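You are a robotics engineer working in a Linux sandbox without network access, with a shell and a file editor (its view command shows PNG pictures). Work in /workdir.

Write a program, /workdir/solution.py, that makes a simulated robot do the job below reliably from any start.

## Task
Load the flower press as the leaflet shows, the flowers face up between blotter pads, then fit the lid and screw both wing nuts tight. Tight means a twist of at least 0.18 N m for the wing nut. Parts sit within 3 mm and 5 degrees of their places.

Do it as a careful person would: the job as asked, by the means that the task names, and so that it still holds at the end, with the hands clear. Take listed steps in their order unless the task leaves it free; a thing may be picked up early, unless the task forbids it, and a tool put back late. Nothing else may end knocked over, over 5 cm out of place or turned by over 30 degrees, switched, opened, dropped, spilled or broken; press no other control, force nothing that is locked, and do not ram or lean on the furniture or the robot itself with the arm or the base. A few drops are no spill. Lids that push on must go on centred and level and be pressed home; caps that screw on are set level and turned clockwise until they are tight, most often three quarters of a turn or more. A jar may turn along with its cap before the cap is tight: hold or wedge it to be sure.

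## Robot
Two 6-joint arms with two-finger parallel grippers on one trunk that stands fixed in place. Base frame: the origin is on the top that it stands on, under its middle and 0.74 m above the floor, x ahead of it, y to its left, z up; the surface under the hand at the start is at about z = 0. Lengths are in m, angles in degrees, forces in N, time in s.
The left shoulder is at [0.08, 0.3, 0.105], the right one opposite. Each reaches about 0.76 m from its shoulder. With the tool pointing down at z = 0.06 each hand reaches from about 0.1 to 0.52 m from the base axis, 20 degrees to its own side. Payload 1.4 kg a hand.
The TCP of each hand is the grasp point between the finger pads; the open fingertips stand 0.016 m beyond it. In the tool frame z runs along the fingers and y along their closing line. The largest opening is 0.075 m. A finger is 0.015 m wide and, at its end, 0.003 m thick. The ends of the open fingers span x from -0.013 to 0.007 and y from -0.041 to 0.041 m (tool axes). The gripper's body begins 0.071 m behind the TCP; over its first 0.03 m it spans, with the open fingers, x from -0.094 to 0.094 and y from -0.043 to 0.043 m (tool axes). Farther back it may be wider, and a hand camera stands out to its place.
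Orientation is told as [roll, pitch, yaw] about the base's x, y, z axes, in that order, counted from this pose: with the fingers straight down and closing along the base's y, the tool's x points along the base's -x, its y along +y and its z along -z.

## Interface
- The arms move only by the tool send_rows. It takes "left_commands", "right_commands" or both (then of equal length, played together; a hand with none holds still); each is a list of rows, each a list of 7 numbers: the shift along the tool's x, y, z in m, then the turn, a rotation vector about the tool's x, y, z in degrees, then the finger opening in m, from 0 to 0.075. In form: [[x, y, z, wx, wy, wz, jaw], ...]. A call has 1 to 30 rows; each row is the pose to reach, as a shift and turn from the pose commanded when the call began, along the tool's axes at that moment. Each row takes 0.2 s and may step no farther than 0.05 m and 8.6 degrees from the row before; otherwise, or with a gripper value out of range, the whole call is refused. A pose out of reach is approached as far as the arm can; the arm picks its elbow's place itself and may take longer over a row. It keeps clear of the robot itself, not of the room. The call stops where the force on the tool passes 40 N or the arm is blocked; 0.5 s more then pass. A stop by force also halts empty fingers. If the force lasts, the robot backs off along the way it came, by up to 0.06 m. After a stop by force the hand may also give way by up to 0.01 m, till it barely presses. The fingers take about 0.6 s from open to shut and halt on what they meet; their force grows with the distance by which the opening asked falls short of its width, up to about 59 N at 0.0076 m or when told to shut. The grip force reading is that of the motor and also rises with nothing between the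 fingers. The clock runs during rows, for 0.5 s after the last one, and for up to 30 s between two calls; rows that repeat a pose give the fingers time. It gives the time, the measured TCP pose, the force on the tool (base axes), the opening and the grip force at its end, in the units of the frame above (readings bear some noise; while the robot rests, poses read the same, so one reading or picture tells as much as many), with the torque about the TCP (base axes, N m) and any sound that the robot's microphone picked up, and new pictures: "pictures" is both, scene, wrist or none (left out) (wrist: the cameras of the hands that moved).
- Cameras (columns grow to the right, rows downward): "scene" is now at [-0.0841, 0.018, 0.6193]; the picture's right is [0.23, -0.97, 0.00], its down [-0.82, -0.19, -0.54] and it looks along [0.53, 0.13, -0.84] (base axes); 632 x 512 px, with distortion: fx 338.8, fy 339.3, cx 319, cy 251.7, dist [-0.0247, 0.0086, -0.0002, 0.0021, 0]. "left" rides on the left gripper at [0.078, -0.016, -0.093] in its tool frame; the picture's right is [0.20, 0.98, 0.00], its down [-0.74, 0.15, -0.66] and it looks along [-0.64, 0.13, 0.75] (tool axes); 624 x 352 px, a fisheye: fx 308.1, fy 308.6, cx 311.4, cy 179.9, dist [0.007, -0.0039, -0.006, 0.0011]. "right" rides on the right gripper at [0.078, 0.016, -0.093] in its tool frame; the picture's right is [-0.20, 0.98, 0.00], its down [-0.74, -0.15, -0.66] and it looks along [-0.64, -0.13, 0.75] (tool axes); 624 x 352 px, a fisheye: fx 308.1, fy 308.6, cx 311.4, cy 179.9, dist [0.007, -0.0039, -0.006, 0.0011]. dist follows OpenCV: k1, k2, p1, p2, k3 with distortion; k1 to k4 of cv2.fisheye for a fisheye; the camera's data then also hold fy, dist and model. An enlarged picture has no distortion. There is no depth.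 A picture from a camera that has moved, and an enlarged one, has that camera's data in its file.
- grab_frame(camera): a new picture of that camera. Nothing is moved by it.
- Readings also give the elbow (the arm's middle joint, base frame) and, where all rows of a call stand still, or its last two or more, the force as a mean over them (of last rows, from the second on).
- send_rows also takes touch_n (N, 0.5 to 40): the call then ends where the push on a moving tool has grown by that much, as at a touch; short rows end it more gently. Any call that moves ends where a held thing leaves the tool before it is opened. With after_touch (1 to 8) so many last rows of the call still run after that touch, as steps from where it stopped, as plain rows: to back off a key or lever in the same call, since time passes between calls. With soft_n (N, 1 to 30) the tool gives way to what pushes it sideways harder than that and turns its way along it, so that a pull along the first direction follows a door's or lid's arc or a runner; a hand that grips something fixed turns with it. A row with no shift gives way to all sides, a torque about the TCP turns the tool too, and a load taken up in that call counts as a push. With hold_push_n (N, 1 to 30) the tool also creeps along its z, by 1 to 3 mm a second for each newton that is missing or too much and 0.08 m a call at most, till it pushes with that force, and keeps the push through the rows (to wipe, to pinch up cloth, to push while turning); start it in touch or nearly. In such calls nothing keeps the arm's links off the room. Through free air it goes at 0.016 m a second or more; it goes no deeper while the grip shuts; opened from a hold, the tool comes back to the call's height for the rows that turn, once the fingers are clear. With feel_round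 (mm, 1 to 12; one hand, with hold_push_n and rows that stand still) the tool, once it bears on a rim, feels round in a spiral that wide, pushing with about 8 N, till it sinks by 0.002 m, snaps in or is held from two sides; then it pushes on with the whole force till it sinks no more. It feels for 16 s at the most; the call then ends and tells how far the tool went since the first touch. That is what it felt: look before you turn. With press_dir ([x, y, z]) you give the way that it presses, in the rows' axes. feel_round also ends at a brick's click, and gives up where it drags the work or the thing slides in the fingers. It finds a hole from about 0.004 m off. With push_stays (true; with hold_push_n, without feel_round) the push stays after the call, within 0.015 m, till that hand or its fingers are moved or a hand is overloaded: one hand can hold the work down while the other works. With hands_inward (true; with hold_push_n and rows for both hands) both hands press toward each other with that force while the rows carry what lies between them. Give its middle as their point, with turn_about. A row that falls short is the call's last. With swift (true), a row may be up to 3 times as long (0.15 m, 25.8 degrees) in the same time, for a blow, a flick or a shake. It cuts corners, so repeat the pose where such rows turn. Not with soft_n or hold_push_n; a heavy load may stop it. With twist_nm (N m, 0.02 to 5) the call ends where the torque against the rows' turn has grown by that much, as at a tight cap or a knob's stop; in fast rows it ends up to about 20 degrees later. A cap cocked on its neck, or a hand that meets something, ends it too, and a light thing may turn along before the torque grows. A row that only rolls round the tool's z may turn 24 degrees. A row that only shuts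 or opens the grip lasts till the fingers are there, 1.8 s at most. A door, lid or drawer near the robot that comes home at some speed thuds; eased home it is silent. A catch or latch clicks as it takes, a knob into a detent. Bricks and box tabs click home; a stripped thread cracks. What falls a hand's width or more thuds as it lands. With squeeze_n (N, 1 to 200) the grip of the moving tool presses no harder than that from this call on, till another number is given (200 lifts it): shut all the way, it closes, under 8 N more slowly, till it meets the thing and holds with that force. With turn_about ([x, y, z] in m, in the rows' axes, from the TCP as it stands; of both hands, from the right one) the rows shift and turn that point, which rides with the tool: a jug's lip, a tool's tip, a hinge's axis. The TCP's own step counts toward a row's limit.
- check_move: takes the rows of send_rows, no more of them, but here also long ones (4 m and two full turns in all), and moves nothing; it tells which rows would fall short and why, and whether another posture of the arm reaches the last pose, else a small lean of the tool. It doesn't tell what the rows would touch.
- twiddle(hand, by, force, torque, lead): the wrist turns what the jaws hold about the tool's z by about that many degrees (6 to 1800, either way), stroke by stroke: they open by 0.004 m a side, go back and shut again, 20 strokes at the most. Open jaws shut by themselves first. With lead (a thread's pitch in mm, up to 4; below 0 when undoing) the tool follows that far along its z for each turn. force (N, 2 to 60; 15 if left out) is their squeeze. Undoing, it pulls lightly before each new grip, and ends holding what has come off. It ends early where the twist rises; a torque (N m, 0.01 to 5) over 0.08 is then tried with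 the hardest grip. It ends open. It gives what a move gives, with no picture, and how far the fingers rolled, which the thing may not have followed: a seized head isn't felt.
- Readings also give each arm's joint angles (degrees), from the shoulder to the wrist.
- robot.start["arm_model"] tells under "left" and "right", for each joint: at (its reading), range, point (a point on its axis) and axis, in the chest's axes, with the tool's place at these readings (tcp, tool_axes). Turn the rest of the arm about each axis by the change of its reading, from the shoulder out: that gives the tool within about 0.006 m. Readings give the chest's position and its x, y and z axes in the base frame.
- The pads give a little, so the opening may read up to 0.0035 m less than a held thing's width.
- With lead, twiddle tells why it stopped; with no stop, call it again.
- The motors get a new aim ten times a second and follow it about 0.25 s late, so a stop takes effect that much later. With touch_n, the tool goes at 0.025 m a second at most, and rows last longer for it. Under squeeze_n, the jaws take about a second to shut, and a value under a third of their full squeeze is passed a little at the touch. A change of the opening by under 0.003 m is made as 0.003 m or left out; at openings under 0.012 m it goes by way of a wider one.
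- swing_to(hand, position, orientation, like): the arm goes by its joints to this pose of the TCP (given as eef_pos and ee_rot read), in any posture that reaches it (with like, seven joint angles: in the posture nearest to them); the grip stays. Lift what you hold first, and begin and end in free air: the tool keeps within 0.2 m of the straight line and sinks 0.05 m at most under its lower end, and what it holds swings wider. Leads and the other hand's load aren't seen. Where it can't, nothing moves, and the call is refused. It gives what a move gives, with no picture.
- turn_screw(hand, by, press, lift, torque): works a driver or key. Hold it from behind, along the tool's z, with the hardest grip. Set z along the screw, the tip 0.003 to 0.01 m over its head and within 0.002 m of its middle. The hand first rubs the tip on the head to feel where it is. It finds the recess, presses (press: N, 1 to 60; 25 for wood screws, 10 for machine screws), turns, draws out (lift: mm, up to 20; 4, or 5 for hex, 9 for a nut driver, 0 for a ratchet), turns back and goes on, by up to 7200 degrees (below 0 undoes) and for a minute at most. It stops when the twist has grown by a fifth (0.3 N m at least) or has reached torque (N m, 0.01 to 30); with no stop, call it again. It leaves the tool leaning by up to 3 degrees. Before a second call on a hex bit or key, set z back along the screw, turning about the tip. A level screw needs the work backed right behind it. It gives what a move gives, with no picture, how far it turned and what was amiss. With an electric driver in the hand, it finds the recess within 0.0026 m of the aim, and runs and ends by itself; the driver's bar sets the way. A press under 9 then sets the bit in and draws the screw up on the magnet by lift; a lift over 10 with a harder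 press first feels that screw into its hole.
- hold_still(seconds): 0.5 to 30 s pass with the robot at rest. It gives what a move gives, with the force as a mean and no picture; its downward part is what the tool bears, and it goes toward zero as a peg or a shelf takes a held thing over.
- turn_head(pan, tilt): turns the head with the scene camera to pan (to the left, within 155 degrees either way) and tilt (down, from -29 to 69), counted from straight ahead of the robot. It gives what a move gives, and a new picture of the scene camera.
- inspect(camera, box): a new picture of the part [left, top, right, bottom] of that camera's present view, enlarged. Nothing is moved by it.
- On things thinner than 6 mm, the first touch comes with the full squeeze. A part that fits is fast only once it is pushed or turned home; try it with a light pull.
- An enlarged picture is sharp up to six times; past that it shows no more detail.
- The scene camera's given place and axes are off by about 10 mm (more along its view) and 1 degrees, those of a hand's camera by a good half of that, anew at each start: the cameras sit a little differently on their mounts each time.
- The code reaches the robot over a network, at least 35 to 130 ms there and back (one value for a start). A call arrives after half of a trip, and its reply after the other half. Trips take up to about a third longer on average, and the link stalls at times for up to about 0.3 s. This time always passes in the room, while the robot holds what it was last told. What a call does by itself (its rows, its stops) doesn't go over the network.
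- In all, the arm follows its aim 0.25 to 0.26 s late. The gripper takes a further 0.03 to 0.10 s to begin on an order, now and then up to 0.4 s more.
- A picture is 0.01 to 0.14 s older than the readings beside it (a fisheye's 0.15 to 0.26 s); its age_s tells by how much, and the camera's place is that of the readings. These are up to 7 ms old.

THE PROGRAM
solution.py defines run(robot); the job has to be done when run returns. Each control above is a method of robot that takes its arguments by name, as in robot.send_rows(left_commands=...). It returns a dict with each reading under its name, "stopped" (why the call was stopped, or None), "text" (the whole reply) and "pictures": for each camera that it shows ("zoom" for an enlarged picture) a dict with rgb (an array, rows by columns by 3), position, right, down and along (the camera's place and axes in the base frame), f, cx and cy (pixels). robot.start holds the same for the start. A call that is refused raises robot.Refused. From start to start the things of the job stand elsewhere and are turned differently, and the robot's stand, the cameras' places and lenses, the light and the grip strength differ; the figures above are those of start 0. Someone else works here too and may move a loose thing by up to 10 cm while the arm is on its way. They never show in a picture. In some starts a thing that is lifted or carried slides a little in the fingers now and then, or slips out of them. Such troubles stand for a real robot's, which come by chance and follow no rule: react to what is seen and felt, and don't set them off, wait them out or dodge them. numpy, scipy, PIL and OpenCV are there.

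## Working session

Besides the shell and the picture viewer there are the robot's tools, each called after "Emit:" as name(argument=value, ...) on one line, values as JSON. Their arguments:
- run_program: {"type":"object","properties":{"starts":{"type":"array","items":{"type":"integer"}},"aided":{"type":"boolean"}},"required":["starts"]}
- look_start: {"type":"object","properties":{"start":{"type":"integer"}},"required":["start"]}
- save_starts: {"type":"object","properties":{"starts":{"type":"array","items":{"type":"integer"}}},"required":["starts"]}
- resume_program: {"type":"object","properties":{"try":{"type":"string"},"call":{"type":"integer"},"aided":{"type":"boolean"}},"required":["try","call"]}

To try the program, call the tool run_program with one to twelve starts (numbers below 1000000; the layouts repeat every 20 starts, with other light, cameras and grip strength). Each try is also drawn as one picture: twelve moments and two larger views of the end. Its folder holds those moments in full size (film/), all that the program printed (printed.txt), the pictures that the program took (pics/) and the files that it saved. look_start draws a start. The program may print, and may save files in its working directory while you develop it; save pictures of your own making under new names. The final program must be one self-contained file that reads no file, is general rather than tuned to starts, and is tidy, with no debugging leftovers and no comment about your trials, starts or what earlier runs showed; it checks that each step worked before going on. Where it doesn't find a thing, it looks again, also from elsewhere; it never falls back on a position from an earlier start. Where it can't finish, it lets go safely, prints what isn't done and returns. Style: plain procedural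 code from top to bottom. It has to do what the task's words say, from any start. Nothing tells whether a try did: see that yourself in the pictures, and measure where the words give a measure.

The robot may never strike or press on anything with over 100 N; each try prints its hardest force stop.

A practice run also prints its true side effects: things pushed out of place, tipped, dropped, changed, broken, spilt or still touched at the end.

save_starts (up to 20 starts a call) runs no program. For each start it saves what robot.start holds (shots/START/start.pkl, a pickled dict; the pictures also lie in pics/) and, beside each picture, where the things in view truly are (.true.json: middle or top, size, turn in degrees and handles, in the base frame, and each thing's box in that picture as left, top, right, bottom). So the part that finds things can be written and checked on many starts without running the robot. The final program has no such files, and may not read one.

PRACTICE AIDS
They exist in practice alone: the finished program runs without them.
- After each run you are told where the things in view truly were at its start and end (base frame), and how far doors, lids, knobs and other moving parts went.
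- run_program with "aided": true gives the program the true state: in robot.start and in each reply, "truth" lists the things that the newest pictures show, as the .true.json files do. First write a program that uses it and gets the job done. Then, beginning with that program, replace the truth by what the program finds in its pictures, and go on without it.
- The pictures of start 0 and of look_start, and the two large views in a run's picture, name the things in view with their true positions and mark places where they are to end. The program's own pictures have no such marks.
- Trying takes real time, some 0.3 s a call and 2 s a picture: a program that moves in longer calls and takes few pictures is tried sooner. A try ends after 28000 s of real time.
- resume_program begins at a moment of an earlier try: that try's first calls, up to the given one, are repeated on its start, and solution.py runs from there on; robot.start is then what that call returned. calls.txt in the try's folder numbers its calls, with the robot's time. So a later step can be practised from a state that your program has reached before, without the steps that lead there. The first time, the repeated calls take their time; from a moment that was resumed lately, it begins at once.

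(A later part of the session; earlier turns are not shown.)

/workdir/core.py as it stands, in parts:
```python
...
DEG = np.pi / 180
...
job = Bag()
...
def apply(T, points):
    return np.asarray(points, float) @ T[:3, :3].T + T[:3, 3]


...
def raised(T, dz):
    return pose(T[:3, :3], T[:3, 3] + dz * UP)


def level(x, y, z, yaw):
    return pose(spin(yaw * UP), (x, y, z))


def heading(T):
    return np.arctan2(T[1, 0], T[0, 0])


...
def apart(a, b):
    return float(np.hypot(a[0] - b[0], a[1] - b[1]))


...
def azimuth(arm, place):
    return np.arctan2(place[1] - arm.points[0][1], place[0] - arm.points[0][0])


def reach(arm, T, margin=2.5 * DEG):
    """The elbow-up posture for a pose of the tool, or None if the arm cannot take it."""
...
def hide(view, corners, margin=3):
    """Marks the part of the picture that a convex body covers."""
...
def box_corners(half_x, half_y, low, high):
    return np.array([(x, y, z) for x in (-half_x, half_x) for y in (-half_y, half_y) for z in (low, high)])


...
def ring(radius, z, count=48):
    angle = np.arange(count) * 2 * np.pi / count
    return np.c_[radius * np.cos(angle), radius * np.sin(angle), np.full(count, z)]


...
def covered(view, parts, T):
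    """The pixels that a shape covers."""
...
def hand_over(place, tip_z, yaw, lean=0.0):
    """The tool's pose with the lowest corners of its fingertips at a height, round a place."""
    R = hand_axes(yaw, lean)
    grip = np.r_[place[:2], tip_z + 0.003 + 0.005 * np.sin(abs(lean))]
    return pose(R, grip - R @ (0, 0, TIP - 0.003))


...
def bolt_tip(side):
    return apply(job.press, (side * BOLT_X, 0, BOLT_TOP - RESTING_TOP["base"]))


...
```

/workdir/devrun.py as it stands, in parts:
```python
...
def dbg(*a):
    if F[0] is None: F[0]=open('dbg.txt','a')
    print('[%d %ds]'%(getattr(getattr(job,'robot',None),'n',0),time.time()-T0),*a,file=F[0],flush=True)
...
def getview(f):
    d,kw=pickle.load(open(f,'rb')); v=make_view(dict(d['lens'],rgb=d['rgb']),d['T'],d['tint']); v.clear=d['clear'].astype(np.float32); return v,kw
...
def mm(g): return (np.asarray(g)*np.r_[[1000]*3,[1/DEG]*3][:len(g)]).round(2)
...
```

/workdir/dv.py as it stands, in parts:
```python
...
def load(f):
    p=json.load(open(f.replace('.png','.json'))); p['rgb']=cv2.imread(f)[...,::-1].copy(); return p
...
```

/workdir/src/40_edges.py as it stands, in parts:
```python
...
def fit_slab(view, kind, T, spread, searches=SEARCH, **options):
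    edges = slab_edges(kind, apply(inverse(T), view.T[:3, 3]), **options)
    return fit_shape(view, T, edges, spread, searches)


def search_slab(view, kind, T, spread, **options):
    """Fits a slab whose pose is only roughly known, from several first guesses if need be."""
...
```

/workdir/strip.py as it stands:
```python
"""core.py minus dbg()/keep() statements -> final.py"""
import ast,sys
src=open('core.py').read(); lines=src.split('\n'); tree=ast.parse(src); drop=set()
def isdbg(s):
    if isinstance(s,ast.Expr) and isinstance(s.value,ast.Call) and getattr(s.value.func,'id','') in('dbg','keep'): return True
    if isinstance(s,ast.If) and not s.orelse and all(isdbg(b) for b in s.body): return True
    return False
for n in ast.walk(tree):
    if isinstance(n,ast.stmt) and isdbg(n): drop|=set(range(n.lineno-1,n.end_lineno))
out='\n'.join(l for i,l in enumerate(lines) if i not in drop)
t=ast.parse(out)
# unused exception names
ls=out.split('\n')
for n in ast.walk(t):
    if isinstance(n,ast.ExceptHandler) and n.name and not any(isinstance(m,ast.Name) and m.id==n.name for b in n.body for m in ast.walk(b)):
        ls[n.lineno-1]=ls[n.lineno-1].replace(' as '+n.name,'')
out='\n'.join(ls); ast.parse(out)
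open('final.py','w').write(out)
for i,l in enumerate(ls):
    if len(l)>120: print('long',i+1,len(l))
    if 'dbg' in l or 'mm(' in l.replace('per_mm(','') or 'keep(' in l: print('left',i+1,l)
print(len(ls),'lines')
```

```bash
cd /workdir && cat > tmp/st.py <<'EOF'
import sys,pickle,numpy as np,glob
for d in sys.argv[1:]:
    log=pickle.load(open(d+'/log.pkl','rb')); out=[]
    for i,(n,name,kw,r) in enumerate(log):
        if 'twist_nm' in kw and r.get('stopped'):
            b=log[i-1][3]; y0=b['left_ee_rot'][2]; y1=r['left_ee_rot'][2]
            j=i+1; tw=[]
            while log[j][2].get('left_commands') and log[j][2]['left_commands'][0][6]==0: tw.append(log[j][3]['left_wrist_torque'][2]); j+=1
            y2=log[j-1][3]['left_ee_rot'][2]
            out.append('%s%d:%d+%d(n%d %.2f)'%('+' if r['left_eef_pos'][1]<log[i][3]['left_eef_pos'][1]+1 and 0 else '',n,(y0-y1+20)%360-20,(y1-y2+20)%360-20,len(tw),max(tw or [0])))
    print(d[-7:],' '.join(out[:9]))
EOF
python3 tmp/st.py runs/029_start{0,1,2,4,9,12,5,6,7,17,18}; grep -E "TRUE (end|wait)" runs/029_start{1,4}/dbg.txt | cut -c1-60; sed -n '/\[76[0-9] /,/\[787 /p' runs/029_start1/dbg.txt | grep -E "turned|push|width" | cut -c1-140
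```

```text
_start0 741:36+22(n12 0.51) 769:39+20(n16 0.35) 794:24+0(n5 0.45) 813:3+20(n16 0.42) 843:3+20(n16 0.38) 880:2+22(n14 0.50)
_start1 771:39+21(n12 0.49) 799:38+20(n15 0.42) 838:25+0(n4 0.40) 858:26+0(n4 0.40)
_start2 721:39+21(n12 0.48) 761:28+0(n4 0.43) 779:2+20(n15 0.39) 810:26+0(n4 0.46)
_start4 796:37+16(n15 0.46) 827:44+17(n16 0.19) 852:5+16(n16 0.39) 882:4+19(n15 0.45) 911:3+20(n15 0.39)
_start9 784:40+22(n13 0.45) 811:52+22(n14 0.46) 839:2+20(n13 0.44) 866:2+21(n15 0.44)
start12 713:39+20(n13 0.53) 740:38+20(n16 0.42) 777:23+0(n4 0.36) 795:2+21(n16 0.41) 820:20+1(n5 0.47) 839:23+0(n4 0.35)
_start5 841:66+0(n4 0.42)
_start6 536:-1+0(n0 0.00) 542:1+0(n0 0.00) 553:1+0(n0 0.00) 559:-1+0(n0 0.00) 575:0+0(n0 0.00) 598:-1+0(n0 0.00) 604:1+0(n0 0.00) 610:1+0(n0 0.00) 620:0+0(n0 0.00)
_start7 
start17 
start18 
runs/029_start1/dbg.txt:[870 6729s] TRUE end  base [0.321, 0
runs/029_start1/dbg.txt:[872 6744s] TRUE wait  base [0.321, 
runs/029_start1/dbg.txt:[874 6759s] TRUE wait  base [0.321, 
runs/029_start4/dbg.txt:[934 3329s] TRUE end  base [0.327, 0
runs/029_start4/dbg.txt:[936 3342s] TRUE wait  base [0.327, 
runs/029_start4/dbg.txt:[938 3355s] TRUE wait  base [0.327, 
[769 6378s] width 0.0137
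[771 6397s] turned False 181 z 85.9 0.0137 [-0.8, 0.4, 0.7] [-0.09, -0.09, -0.04] [321.29  38.97  89.17]
[773 6407s]    push 3.5 yaw 5.8 0.0137 [-0.4, 0.3, 13.2] [0.13, -0.04, 0.28] [320.75  39.38  87.78]
[774 6412s]    push 4.0 yaw 4.6 0.0137 [-0.5, 0.5, 13.2] [0.13, -0.02, 0.27] [320.77  39.49  87.68]
[775 6417s]    push 4.5 yaw 2.9 0.0137 [-2.0, 0.2, 12.3] [0.07, -0.02, 0.24] [320.75  39.33  87.57]
[776 6422s]    push 5.0 yaw 0.6 0.0137 [0.7, -1.8, 13.8] [0.13, 0.0, 0.23] [320.82  39.43  87.57]
[777 6427s]    push 5.5 yaw -2.5 0.0135 [1.4, -2.3, 15.1] [0.09, -0.01, 0.15] [320.92  39.16  87.36]
[778 6431s]    push 5.5 yaw -5.8 0.0133 [0.6, -0.6, 13.4] [0.09, -0.03, 0.16] [321.03  39.14  87.15]
[779 6436s]    push 5.5 yaw -9.2 0.013 [0.6, -2.7, 14.4] [0.1, 0.02, 0.07] [321.07  39.01  87.04]
[780 6440s]    push 5.5 yaw -12.5 0.013 [0.8, -1.5, 13.5] [0.04, 0.04, 0.11] [321.21  39.02  86.84]
[781 6445s]    push 5.5 yaw -14.7 0.0129 [0.7, -0.9, 13.4] [0.11, 0.02, 0.3] [320.84  38.92  86.83]
[782 6449s]    push 5.5 yaw -15.7 0.0127 [1.1, -1.9, 14.2] [0.01, 0.03, 0.49] [320.65  38.84  86.83]
```

```bash
cd /workdir && cat > tmp/tr.py <<'EOF'
import sys,pickle,numpy as np
np.set_printoptions(suppress=True,linewidth=200,precision=1)
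log=pickle.load(open(sys.argv[1]+'/log.pkl','rb'))
last=None
for n,name,kw,r in log:
    t=r.get('truth')
    if t and n>int(sys.argv[2]) and name=='inspect' and kw['camera']=='right':
        t=t['things'] if isinstance(t,dict) else t
        if last is None:
            for x in t:
                if any(k in x['name'] for k in('base','lid','nut')) or x is t[-1]: print({k:v for k,v in x.items() if k not in('box','boxes')})
        last=t
        print(n,[ (x['name'][-6:],x['yaw'],x.get('tilt')) for x in t if any(k in x['name'] for k in('base','lid','pad'))])
EOF
python3 tmp/tr.py runs/029_start2 570 | cut -c1-260 | head -12; grep -E "\] press" runs/029_start2/dbg.txt | tail -16 | sed -E 's/.* (-?[0-9.]+) *\]$/\1/' | tr '\n' ' '
```

```text
{'name': 'press base', 'centre': [0.321, 0.171, 0.052], 'size': [0.21, 0.08, 0.088], 'yaw': -93.0, 'tilt': 0, 'foot_top_z': [0.008, 0.096]}
{'name': 'press lid', 'centre': [0.32, 0.172, 0.081], 'size': [0.21, 0.058, 0.012], 'yaw': -93.0, 'tilt': 0, 'foot_top_z': [0.074, 0.087]}
{'name': 'wing nut', 'centre': [0.317, 0.089, 0.097], 'size': [0.034, 0.015, 0.018], 'yaw': 50.0, 'tilt': 0, 'foot_top_z': [0.088, 0.106]}
577 [('s base', -93.0, 0), ('er pad', -93.0, 0), ('er pad', -93.0, 0), ('er pad', -93.0, 0), ('er pad', -93.0, 0), ('ss lid', -93.0, 0)]
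591 [('s base', -93.0, 0), ('er pad', -93.0, 0), ('er pad', -93.0, 0), ('er pad', -93.0, 0), ('er pad', -92.0, 0), ('ss lid', -93.0, 0)]
607 [('s base', -93.0, 0), ('er pad', -93.0, 0), ('er pad', -93.0, 0), ('er pad', -93.0, 0), ('er pad', -93.0, 0), ('ss lid', -93.0, 0)]
621 [('s base', -93.0, 0), ('er pad', -93.0, 0), ('er pad', -93.0, 0), ('er pad', -93.0, 0), ('er pad', -93.0, 0), ('ss lid', -93.0, 0)]
635 [('s base', -93.0, 0), ('er pad', -92.0, 1), ('er pad', -92.0, 0), ('er pad', -93.0, 0), ('er pad', -92.0, 0), ('ss lid', -92.0, 1)]
651 [('s base', -93.0, 0), ('er pad', -93.0, 0), ('er pad', -92.0, 0), ('er pad', -93.0, 0), ('er pad', -93.0, 0), ('ss lid', -93.0, 0)]
665 [('s base', -93.0, 0), ('er pad', -93.0, 0), ('er pad', -93.0, 0), ('er pad', -93.0, 0), ('er pad', -93.0, 0), ('ss lid', -93.0, 0)]
681 [('s base', -93.0, 0), ('er pad', -93.0, 0), ('er pad', -93.0, 0), ('er pad', -94.0, 0), ('er pad', -93.0, 0), ('ss lid', -93.0, 0)]
695 [('s base', -93.0, 0), ('er pad', -93.0, 0), ('er pad', -93.0, 0), ('er pad', -94.0, 0), ('er pad', -93.0, 0), ('ss lid', -93.0, 0)]
-2.59 0.22 0.2 -0.34 0.19 0.21 -0.3 -0.2 -0.07 -0.15 -0.13 -0.11 -0.4 -0.07 -0.27 -0.08 
```

```bash
cd /workdir
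python3 - <<'EOF'
import pickle,numpy as np
np.set_printoptions(suppress=True,linewidth=200,precision=1)
def rows(d):
    log=pickle.load(open(d+'/log.pkl','rb')); out=[]
    for n,name,kw,r in log:
        t=r.get('truth')
        if t and name=='inspect' and kw['camera']=='right' and n>500:
            t=t['things'] if isinstance(t,dict) else t
            b=[x for x in t if x['name']=='press base']; f=[x for x in t if 'head' in x['name']]
            if not b or len(f)<9: continue
            b=b[0]; a=np.radians(b['yaw']); R=np.array([[np.cos(a),np.sin(a)],[-np.sin(a),np.cos(a)]])
            P=[(x['name'][0],R@(np.array(x['centre'][:2])-b['centre'][:2])*1000,x['yaw'],x['centre'][2]) for x in f]
            P.sort(key=lambda p:(round(p[3]/0.015-0.2),p[1][0])); out.append((n,P))
    return out
for s in (0,1,2,4,9,12):
    o=rows('runs/029_start%d'%s)
    print('start',s)
    for n,P in (o[0],o[-1]): print('  ',n,' '.join('%s(%.0f,%.0f;%.0f)'%(p[0],p[1][0],p[1][1],p[2]) for p in P))
EOF
```

```text
start 0
   633 y(-48,0;105) y(-0,1;-1) y(49,1;134) p(-48,0;-17) p(-1,-0;119) p(47,-1;-89) p(-48,0;149) p(-0,1;74) p(47,-0;23)
   906 y(-47,0;104) y(-1,-0;-1) y(48,1;132) p(-49,-1;-16) p(-1,-1;119) p(47,-1;-90) p(-47,0;149) p(-0,1;73) p(47,1;21)
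start 1
   629 y(-50,-1;86) y(-0,-1;-75) y(47,-2;-94) p(-49,-1;54) p(-1,-1;173) p(48,-1;-15) p(-47,1;143) p(-0,-1;15) p(48,-0;-46)
   874 y(-49,-1;86) y(-3,0;-75) y(45,-1;-94) p(-49,0;54) p(-1,-1;173) p(48,-1;-15) p(-47,1;144) p(0,0;15) p(45,5;-48)
start 2
   577 y(-50,-1;-139) y(-1,-2;-23) y(46,-2;43) p(-47,1;-43) p(-1,-1;-139) p(47,-1;-78) p(-49,0;-170) p(-1,1;176) p(47,0;-82)
   826 y(-49,-0;-140) y(0,-2;-24) y(46,-2;41) p(-46,-0;-44) p(-1,-2;-141) p(47,-2;-80) p(-47,-0;-169) p(0,0;176) p(46,-3;-83)
start 4
   631 y(-49,1;81) y(1,-0;13) y(49,-0;43) p(-48,-1;155) p(1,-1;-166) p(47,1;-10) p(-48,0;-91) p(-1,0;134) p(47,-1;-135)
   938 y(-49,0;80) y(1,0;11) y(48,-0;41) p(-47,-2;153) p(1,-1;-168) p(48,1;-11) p(-48,-1;-92) p(-1,-0;132) p(47,-0;-136)
start 9
   582 y(-48,-1;96) y(-0,-2;-73) y(49,-2;-133) p(-49,-0;98) p(-2,0;131) p(48,-1;-9) p(-49,-0;-170) p(-2,0;87) p(47,0;-170)
   893 y(-48,-1;95) y(-1,-2;-74) y(48,-2;-135) p(-49,-0;97) p(-3,0;130) p(47,0;-10) p(-50,-0;-172) p(-4,0;86) p(47,1;-169)
start 12
   599 y(-49,0;-80) y(-1,-1;27) y(48,-1;-11) p(-48,1;131) p(-0,-1;-46) p(48,-1;57) p(-49,0;0) p(-0,-1;89) p(47,-1;-90)
   855 y(-49,1;-80) y(-1,0;26) y(48,-1;-11) p(-48,1;131) p(1,-0;-46) p(48,-0;57) p(-49,1;-1) p(0,0;89) p(47,-0;-90)
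```

```bash
cd /workdir && f(){ sed -n '/CHECKPOINT lid/,$p' runs/029_start$1/dbg.txt | grep -vE "glide|miss \[|push|CHECKPOINT|width 0.013|turned True|\] nut 0.9" | sed -E 's/ [0-9]+s\]/]/' | cut -c1-150 | sed -n "$2p"; }; echo == 6; f 6 1,34; echo == 18; sed -n '/CHECKPOINT lid/,$p' runs/029_start18/dbg.txt | grep -B1 "MISHAP" | grep -v "width\|--\|not gripped" | cut -c1-150 | head -6
```

```text
== 6
[459] press 1.00 58 [-0.58 -1.55  0.17 -0.03 -0.03 -0.21]
[459] lid 0.93 [0.32 0.11 1.5  0.33 0.76 0.01] slope -1.65
[459] SCREW 1 87.8
[464] grip left cost 1.1 lean 0
[467] MISHAP the left hand cannot reach [0.407 0.061 0.115]
[475] press 1.00 58 [ 0.38  0.06  0.27  0.02 -0.03 -0.  ]
[480] grip left cost 0.1 lean 12
[487] nut 0.88 0.72 [ 0.42  0.16 -0.24 -0.42  1.57  0.89] [408.64  64.97 121.47] yaw -165
[487] bolt 1.00 29 [-0.69  0.47 -0.  ]
[505] sunk [-0.36 -0.05 -0.96] aim [ 0. -0.  0.] [0.6, -0.3, 1.3]
[506]    seen 0.91 [-0.41  0.01 -1.09]
[508] bolt 1.00 29 [ 0.   -0.27 -0.  ]
[517] sunk [ 0.41  0.06 -2.54] aim [ 0.3 -0.   0. ] [0.4, -1.2, 2.5]
[518]    seen 0.92 [ 0.41  0.06 -2.6 ]
[536] !! call 536 send_rows stopped in row 4 (left hand): the torque grew by the amount asked; the commanded pose is now the measured one []
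[536] turned False -2 z 93.0 0.0136 [1.7, -0.1, 1.2] [0.02, 0.16, -0.01] [408.18  60.45  97.4 ]
[542] !! call 542 send_rows stopped in row 3 (left hand): the torque grew by the amount asked; the commanded pose is now the measured one []
[542] turned False 1 z 93.0 0.0136 [1.4, -0.3, 1.7] [0.04, 0.11, 0.03] [408.03  59.39  95.99]
[553] !! call 553 send_rows stopped in row 4 (left hand): the torque grew by the amount asked; the commanded pose is now the measured one []
[553] turned False 1 z 93.0 0.0136 [1.6, 0.1, 0.5] [-0.02, 0.14, 0.04] [408.16  60.74  97.49]
[559] !! call 559 send_rows stopped in row 3 (left hand): the torque grew by the amount asked; the commanded pose is now the measured one []
[559] turned False -2 z 93.0 0.0136 [1.0, -1.0, 1.0] [0.04, 0.17, -0.02] [408.25  60.47  98.54]
[575] !! call 575 send_rows stopped in row 4 (left hand): the torque grew by the amount asked; the commanded pose is now the measured one []
[575] turned False 1 z 93.0 0.0136 [0.3, 0.1, 0.8] [0.02, 0.14, -0.02] [407.88  59.88  97.04]
[598] !! call 598 send_rows stopped in row 3 (left hand): the torque grew by the amount asked; the commanded pose is now the measured one []
[598] turned False -2 z 93.0 0.0136 [1.4, -1.5, 0.2] [-0.02, 0.11, 0.03] [407.78  60.25  96.89]
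[604] !! call 604 send_rows stopped in row 3 (left hand): the torque grew by the amount asked; the commanded pose is now the measured one []
[604] turned False 1 z 93.0 0.0136 [0.6, 0.0, -0.3] [0.0, 0.14, -0.03] [407.79  60.32  97.04]
[610] !! call 610 send_rows stopped in row 3 (left hand): the torque grew by the amount asked; the commanded pose is now the measured one []
[610] turned False 1 z 93.0 0.0136 [1.5, -0.3, 0.7] [0.02, 0.1, -0.04] [407.32  60.35  98.25]
[620] !! call 620 send_rows stopped in row 3 (left hand): the torque grew by the amount asked; the commanded pose is now the measured one []
[620] turned False 1 z 93.0 0.0136 [1.1, -0.3, 0.8] [0.01, 0.12, -0.04] [408.07  61.47  97.14]
[626] !! call 626 send_rows stopped in row 3 (left hand): the torque grew by the amount asked; the commanded pose is now the measured one []
[626] turned False -2 z 93.0 0.0136 [0.5, -0.5, -0.1] [0.06, 0.12, 0.0] [407.08  60.24  97.85]
== 18
[1196 3300s]    miss [  0.11   0.68   1.4    0.28   0.18 104.92] turn -105
[1196 3300s] MISHAP the left hand cannot reach [ 0.393 -0.008  0.113]
```

```bash
cd /workdir && sed -n '/\[464 /,/\[545 /p' runs/029_start6/dbg.txt | grep -E "miss \[|turned|glide" | sed -E 's/ [0-9]+s\]/]/' | cut -c1-130 | tail -22; cat > tmp/reachmap.py <<'EOF'
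import sys; sys.path.insert(0,'/workdir')
from dv import *
n,st=pickle.load(open('runs/029_start6/ck_lid63.pkl','rb')); vars(job).update(st); arm=job.left
print('errors',(arm.errors[:6]/DEG).round(1),'limits',(arm.limits/DEG).round(0).tolist())
tip=bolt_tip(1); way=azimuth(arm,tip); print(tip,apart(tip,arm.points[0]))
for lean in (8,12,16,20):
  for z in (0.088,0.096,0.11):
    out=[]
    for turn in range(-105,106,15):
        T=hand_over(tip,z,way+turn*DEG,lean*DEG); q=reach(arm,T,0)
        out.append('  --' if q is None else '%4.0f'%(min(np.minimum(q-arm.errors[:6]-arm.limits[:,0],arm.limits[:,1]-q+arm.errors[:6]))/DEG))
    print(lean,z,''.join(out))
q=reach(arm,hand_over(tip,.088,way,12*DEG),0); print((q/DEG).round(1))
EOF
python3 tmp/reachmap.py; python3 - <<'EOF'
import json,glob,numpy as np
out=[]
for s in range(20):
    t=json.load(open(glob.glob('/workdir/shots/%d/pics/*scene.true.json'%s)[0])); t=t['things'] if isinstance(t,dict) else t
    b=[x for x in t if x['name']=='press base'][0]; a=np.radians(b['yaw']); c=np.array(b['centre'][:2])
    out.append('%d:%.3f/%.3f'%(s,*sorted(np.linalg.norm(c+k*0.083*np.array([np.cos(a),np.sin(a)])-(0.06,0.3)) for k in(-1,1))))
print(' '.join(out))
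EOF
```

```text
[663]    miss [0.13 0.35 0.61 0.08 0.13 0.78] turn -79
[665]    miss [0.92 0.65 1.45 0.27 0.13 0.28] turn -79
[667]    miss [0.54 0.54 1.29 0.03 0.04 0.06] turn -79
[669] turned True 4 z 93.1 0.0136 [-0.8, 1.0, 0.0] [0.07, 0.02, 0.01] [409.1   60.35  96.03]
[670]    miss [0.43 1.01 1.16 0.18 0.49 0.03] turn -83
[672]    miss [1.1  0.4  0.72 0.14 0.   0.41] turn -83
[674] turned True -2 z 93.0 0.0136 [1.4, -0.4, 1.4] [0.04, 0.08, -0.06] [408.53  60.8   98.11]
[675]    miss [0.03 0.18 0.95 0.24 0.11 0.41] turn -81
[677]    miss [0.22 0.59 0.7  0.02 0.12 0.01] turn -81
[679] turned False -2 z 93.1 0.0136 [1.1, -0.5, 0.1] [0.04, 0.15, 0.07] [407.99  59.66  98.19]
[681]    miss [0.26 0.49 1.02 0.19 0.42 0.08] turn -80
[683]    miss [1.56 1.03 1.51 0.07 0.06 0.33] turn -79
[685]    miss [1.29 1.45 1.96 0.35 0.29 0.55] turn -79
[687]    miss [1.11 0.93 0.2  0.12 0.21 0.28] turn -79
[689] turned False -2 z 93.1 0.0136 [1.6, -0.9, 0.6] [0.03, 0.15, -0.02] [408.94  59.1   96.54]
[691]    miss [0.09 0.33 0.65 0.36 0.21 0.34] turn -78
[693]    miss [0.57 1.38 2.37 0.45 0.45 0.26] turn -78
[695]    miss [0.72 0.62 0.79 0.06 0.31 0.06] turn -78
[697] turned False 1 z 93.1 0.0136 [0.0, 0.3, 0.1] [-0.01, 0.11, -0.02] [409.65  59.44  98.05]
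[699]    miss [0.28 0.66 0.79 0.39 0.82 0.07] turn -79
[701]    miss [0.07 0.99 0.29 0.07 0.12 0.22] turn -78
[703] turned False 1 z 93.1 0.0136 [-2.3, 2.0, 0.3] [0.04, 0.12, -0.03] [409.18  58.72  97.52]
errors [ 0.4  0.4 -0.  -1.6 -1.8  1.2] limits [[-148.0, 173.0], [-88.0, 118.0], [2.0, 175.0], [-88.0, 88.0], [2.0, 178.0], [-118.0, 118.0]]
[0.4079 0.0635 0.096 ] 0.42192668932682115
8 0.088    2   4   5   7   8   9  10  10  10   9   8   7   6   4   2
8 0.096    0   2   3   5   6   7   8   8   8   7   6   5   4   2   0
8 0.11   --  --  --   1   2   3   4   4   4   3   2   1  --  --  --
12 0.088   --   3   7  10  13  15  17  17  17  15  13  10   7   3  --
12 0.096   --   1   5   8  11  13  15  15  15  13  11   8   5   1  --
12 0.11   --  --   1   5   8  10  11  12  11  10   8   5   1  --  --
16 0.088   --   3   8  13  18  21  23  24  23  21  18  14   8   3  --
16 0.096   --   1   6  11  16  19  21  22  21  19  16  12   6   1  --
16 0.11   --  --   3   8  12  16  18  19  18  16  12   8   3  --  --
20 0.088   --   2   9  16  22  27  29  30  29  27  22  17  10   2  --
20 0.096   --  --   7  14  20  25  28  28  28  25  20  15   8   0  --
20 0.11   --  --   4  11  17  21  24  25  24  22  17  11   4  --  --
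[34.5 33.  66.4 69.2 89.2 -0.2]
0:0.284/0.375 1:0.284/0.375 2:0.271/0.342 3:0.284/0.375 4:0.284/0.375 5:0.284/0.375 6:0.295/0.415 7:0.299/0.392 8:0.284/0.375 9:0.284/0.375 10:0.284/0.375 11:0.284/0.375 12:0.284/0.375 13:0.284/0.375 14:0.284/0.375 15:0.284/0.375 16:0.317/0.356 17:0.284/0.375 18:0.332/0.412 19:0.284/0.375
```

```bash
cd /workdir && f(){ sed -n '/CHECKPOINT lid/,$p' runs/029_start$1/dbg.txt | grep -vE "glide|miss \[|push|CHECKPOINT|width 0.013|turned True|\] nut 0.9" | sed -E 's/ [0-9]+s\]/]/' | cut -c1-120 | sed -n "$2p"; }; echo == 17; f 17 1,26; echo == 7; f 7 1,22
```

```text
== 17
[446] press 0.86 50 [ 0.41  0.31  0.12 -0.02  0.06 -0.09]
[446] lid 0.93 [-0.26  0.09  0.93  0.12  0.1   0.15] slope -0.19
[446] SCREW 1 87.5
[451] grip left cost 2.4 lean 16
[454] MISHAP the hand has landed on something
[457] press 0.88 51 [ 0.19 -0.7   0.16 -0.01  0.04 -0.01]
[462] nut 0.41 0.64 [-4.87  1.49 -8.41  3.23 -0.74 80.39] [189.13  83.49  -0.41] yaw 80
[462] MISHAP the nut is not where it was
[467] press 0.88 51 [ 0.33 -0.06  0.26 -0.    0.06  0.17]
[474] grip left cost 2.9 lean 16
[476] MISHAP the hand has landed on something
[479] press 0.88 51 [ 0.4   0.54  0.1  -0.01  0.06  0.21]
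[485] nut 0.45 0.65 [ 2.63  7.63 -7.51  2.48 -0.29 80.62] [189.63  82.63   0.49] yaw 81
[485] MISHAP the nut is not where it was
[490] press 0.88 51 [ 0.25 -0.24  0.22  0.01  0.05 -0.04]
[497] grip left cost 3.5 lean 16
[518] width 0.0328
[531] press 0.88 51 [ 1.5  -0.57  0.15 -0.01  0.06  0.23]
[534] grip left cost 0.6 lean 0
[542] bolt 0.72 21 [-2.81 -2.71 -0.  ]
[546] sunk [-0.23 -0.25 -0.45] aim [ 0. -0.  0.] [2.1, -2.7, 4.6]
[547]    seen 0.99 [-0.28 -0.48 -0.21]
[549] bolt 0.59 17 [-0.59 -0.33 -0.  ]
[560] width 0.0
[560] MISHAP the nut was not gripped
[565] press 0.88 51 [ 0.53 -0.32  0.18 -0.    0.05  0.11]
== 7
[431] press 0.90 52 [-0.26  0.38  0.23 -0.03  0.04  0.03]
[431] lid 0.92 [-1.69  0.56  0.73  0.23  0.15  0.15] slope -0.36
[431] SCREW 1 87.2
[436] grip left cost 0.7 lean 16
[465] bolt 0.97 28 [-0.83  0.74  0.  ]
[489] MISHAP the hand would not come to its place
[495] press 0.93 55 [-0.92  0.56  0.28 -0.07  0.13  0.07]
[504] nut 0.89 0.39 [17.91 -1.24  1.76 -6.91 -2.41 70.18] [205.53  63.51   9.76] yaw 70
[504] MISHAP the nut is not where it was
[507] press 0.98 56 [ 3.49 -1.91 -0.15 -0.    0.03  1.86]
[512] grip left cost 0.0 lean 12
[517] bolt 0.86 25 [1.11 0.24 0.  ]
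[531] sunk [-0.52  0.54 -4.02] aim [ 0. -0.  0.] [0.1, -1.2, -0.1]
[532]    seen 0.97 [-0.42  0.48 -4.14]
[613] press 0.57 33 [ 0.54 -1.62  0.05 -0.1  -0.    0.35]
[613] press 0.64 37 [ 0.49 -1.64 -0.08 -0.62 -0.32  0.31]
[618] press 0.95 54 [-0.73 -2.39  0.28 -0.04  0.04 -0.48]
[618] lid 0.98 [-0.96  2.25  0.9   0.12 -0.02  0.26] slope -0.34
[618] SCREW -1 87.2
[623] MISHAP the nut is not where it was
[626] press 0.98 57 [-0.76 -0.02  0.17 -0.03  0.08  1.1 ]
[631] nut 0.00 0.00 [0. 0. 0. 0. 0. 0.] [410. 212.   8.] yaw 0
```

```bash
cd /workdir && cat > tmp/lidfit.py <<'EOF'
import sys; sys.path.insert(0,'/workdir')
from devrun import *
import re
for s in (0,1,2,4,5,6,7,9,12,17,18):
    d='runs/029_start%d'%s
    for l in open(d+'/dbg.txt'):
        if 'on top lid' in l:
            n=int(l[1:].split()[0]); f=sorted(glob.glob(d+'/views/%04d_*_press.pkl'%n))[-1]
            v,kw=getview(f); P=kw['T']
            rim=Bag(**vars(v)); hide(rim, apply(P, box_corners(0.1, 0.028, 0, 0.072)), 4)
            P=fit_slab(rim,'base',P,NEAR,bolts_from=0.063).T; P=level(*P[:2,3],0.023,heading(P))
            top=raised(P,0.063)
            a=fit_slab(v,'lid',top,ON_TOP,holes=False)
            face=covered(v,[box_corners(0.1,0.024,-0.001,0)],top); base=covered(v,[box_corners(0.108,0.043,-0.015,0)],P)
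            v.clear=v.clear*(face|~base)
            b=fit_slab(v,'lid',top,ON_TOP,holes=False); c=search_slab(v,'lid',top,ON_TOP,holes=False)
            print(s,'%.2f'%a.share,mm(gap(a.T,top)).round(1),'| %.2f'%b.share,b.count,mm(gap(b.T,top)).round(1),'| %.2f'%c.share)
EOF
python3 tmp/lidfit.py
```

```text
0 0.86 [-0.5  0.3  1.1  0.2  0.2  0. ] | 0.97 152 [-0.3 -0.2  0.7  0.1  0.  -0.1] | 0.97
1 0.85 [-0.9  0.2  1.1 -0.1  0.2  0.2] | 0.96 149 [-0.7 -0.2  0.7 -0.2  0.1  0.2] | 0.96
2 0.84 [-1.9  2.2  1.6  0.3  0.5  0.2] | 0.95 148 [-1.3  0.5  0.1 -0.2  0.1 -0.1] | 0.95
4 0.93 [-0.4  1.6  0.9 -0.2  0.1  0.6] | 0.99 154 [-0.3  1.4  0.7 -0.2  0.1  0.6] | 0.99
5 0.85 [-1.2  2.5  3.6  0.7  1.   0.4] | 0.94 145 [ 0.1 -1.1  0.3 -0.1 -0.   0.1] | 0.94
6 0.92 [0.2 0.2 1.3 0.2 0.8 0. ] | 0.97 155 [ 1.1 -0.8  0.2  0.1  0.3 -0.2] | 0.97
7 0.93 [-1.9  0.7  0.7  0.2  0.1  0.1] | 1.00 155 [-1.9  0.4  0.4  0.1  0.2  0. ] | 1.00
9 0.92 [-0.3  1.7  2.7  0.1  0.7  0.2] | 0.97 153 [ 0.2  0.6  1.6 -0.1  0.3  0.1] | 0.97
12 0.27 [-1.   1.8  3.6 -0.2  0.4 -0.1] | 0.11 17 [ 1.2 -2.4  0.7 -0.4  0.1 -1.5] | 0.12
12 0.96 [-0.7  1.   1.5  0.2  0.5  0.1] | 1.00 157 [-0.3 -0.1  0.5 -0.   0.2  0. ] | 1.00
17 0.95 [-0.1  0.2  1.   0.1  0.2  0.1] | 1.00 156 [-0.1  0.1  0.9 -0.   0.2  0.1] | 1.00
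18 0.73 [-0.4  2.   3.8  1.   1.   0.4] | 0.95 147 [ 0.9 -1.   0.8  0.2  0.1 -0.1] | 0.95
```

```bash
cd /workdir && cat > tmp/lidfit2.py <<'EOF'
import sys; sys.path.insert(0,'/workdir')
from devrun import *
for s in (1,2,9,12,4):
    d='runs/029_start%d'%s; z={1:0,-1:0}; out=[]
    for l in open(d+'/dbg.txt'):
        if 'TRUE after' in l: w=l.split(); z[int(w[4])]=float(w[6])
        if ' slope ' in l:
            n=int(l[1:].split()[0]); f=sorted(glob.glob(d+'/views/%04d_*_press.pkl'%n))[-1]
            v,kw=getview(f); P=kw['T']
            rim=Bag(**vars(v)); hide(rim, apply(P, box_corners(0.1, 0.028, 0, 0.072)), 4)
            for side in (-1,1): hide(rim, apply(P, box_corners(0.017, 0.017, 0.063, 0.091) + (side * BOLT_X, 0, 0)))
            P=fit_slab(rim,'base',P,NEAR,bolts_from=0.063).T; P=level(*P[:2,3],0.023,heading(P))
            top=raised(P,0.063)
            face=covered(v,[box_corners(0.1,0.024,-0.001,0)],top); base=covered(v,[box_corners(0.108,0.043,-0.015,0)],P)
            v.clear=v.clear*(face|~base)
            for side in (-1, 1): hide(v, apply(top, np.vstack([ring(0.017, 0.02, 12), ring(0.012, 0, 12)]) + (side * BOLT_X, 0, 0)))
            b=fit_slab(v,'lid',top,ON_TOP,holes=False)
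            out.append('%.1f/%.1f(%.1f,%.1f)'%(*(apply(b.T,[(-BOLT_X,0,0),(BOLT_X,0,0)])[:,2]*1000-80),max(0,z[-1]-80),max(0,z[1]-80)))
    print(s,' '.join(out))
EOF
python3 tmp/lidfit2.py
```

```text
1 6.4/6.5(0.0,0.0) 7.1/6.7(0.0,0.0) 7.5/6.9(7.2,0.0) 7.3/6.8(7.2,6.9) 7.4/6.9(6.7,6.9) 7.3/6.8(6.7,6.4) 7.0/7.1(6.2,6.4) 7.1/6.4(6.2,5.9) 6.6/6.6(5.7,5.9) 7.0/6.7(5.7,5.7)
2 6.6/6.4(0.0,0.0) 7.4/6.8(0.0,0.0) 7.2/6.7(8.1,0.0) 7.3/6.8(7.6,0.0) 7.5/7.0(7.1,0.0) 7.2/6.8(6.6,0.0) 7.0/8.5(6.1,0.0) 6.7/7.8(6.1,7.6) 6.8/7.7(6.1,7.1) 7.0/7.2(6.1,6.6) 6.7/7.3(5.6,6.6) 6.9/6.7(5.6,6.1) 7.0/7.0(5.5,6.1) 7.1/6.4(5.5,5.6)
9 7.3/7.4(0.0,0.0) 7.7/7.6(0.0,0.0) 7.6/8.0(8.8,0.0) 7.6/7.9(8.8,8.4) 7.5/8.0(8.3,8.4) 7.4/8.0(8.3,7.9) 7.1/8.1(7.8,7.9) 7.4/7.9(7.8,7.4) 7.6/8.1(7.8,6.9) 7.6/8.3(7.3,6.9) 7.6/8.1(7.3,6.4) 7.5/8.0(6.8,6.4) 8.5/7.5(6.8,5.9) 8.2/7.6(6.3,5.9) 7.9/7.9(5.8,5.9) 8.0/7.6(5.8,5.4) 7.6/7.7(5.6,5.4)
12 6.7/6.5(0.0,0.0) 7.3/7.1(0.0,0.0) 7.2/7.1(7.9,0.0) 7.8/6.6(7.9,7.1) 7.6/6.4(7.4,7.1) 7.7/6.5(6.9,7.1) 7.4/6.6(6.4,7.1) 7.0/6.7(5.9,7.1) 6.8/7.0(5.4,7.1) 6.8/6.6(5.4,6.6) 6.6/6.6(5.2,6.6)
4 6.6/6.8(0.0,0.0) 7.4/7.5(0.0,0.0) 7.3/7.7(7.3,0.0) 7.2/7.6(7.3,6.8) 7.1/7.4(6.8,6.8) 7.3/7.7(6.8,6.3) 7.3/7.8(6.3,6.3) 7.2/7.6(6.3,5.8) 7.0/7.6(5.8,5.8) 7.1/7.2(5.8,5.3) 6.9/7.4(5.3,5.3) 6.3/7.3(4.8,5.3) 6.9/7.4(4.8,4.8) 6.0/7.1(4.6,4.8)
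```

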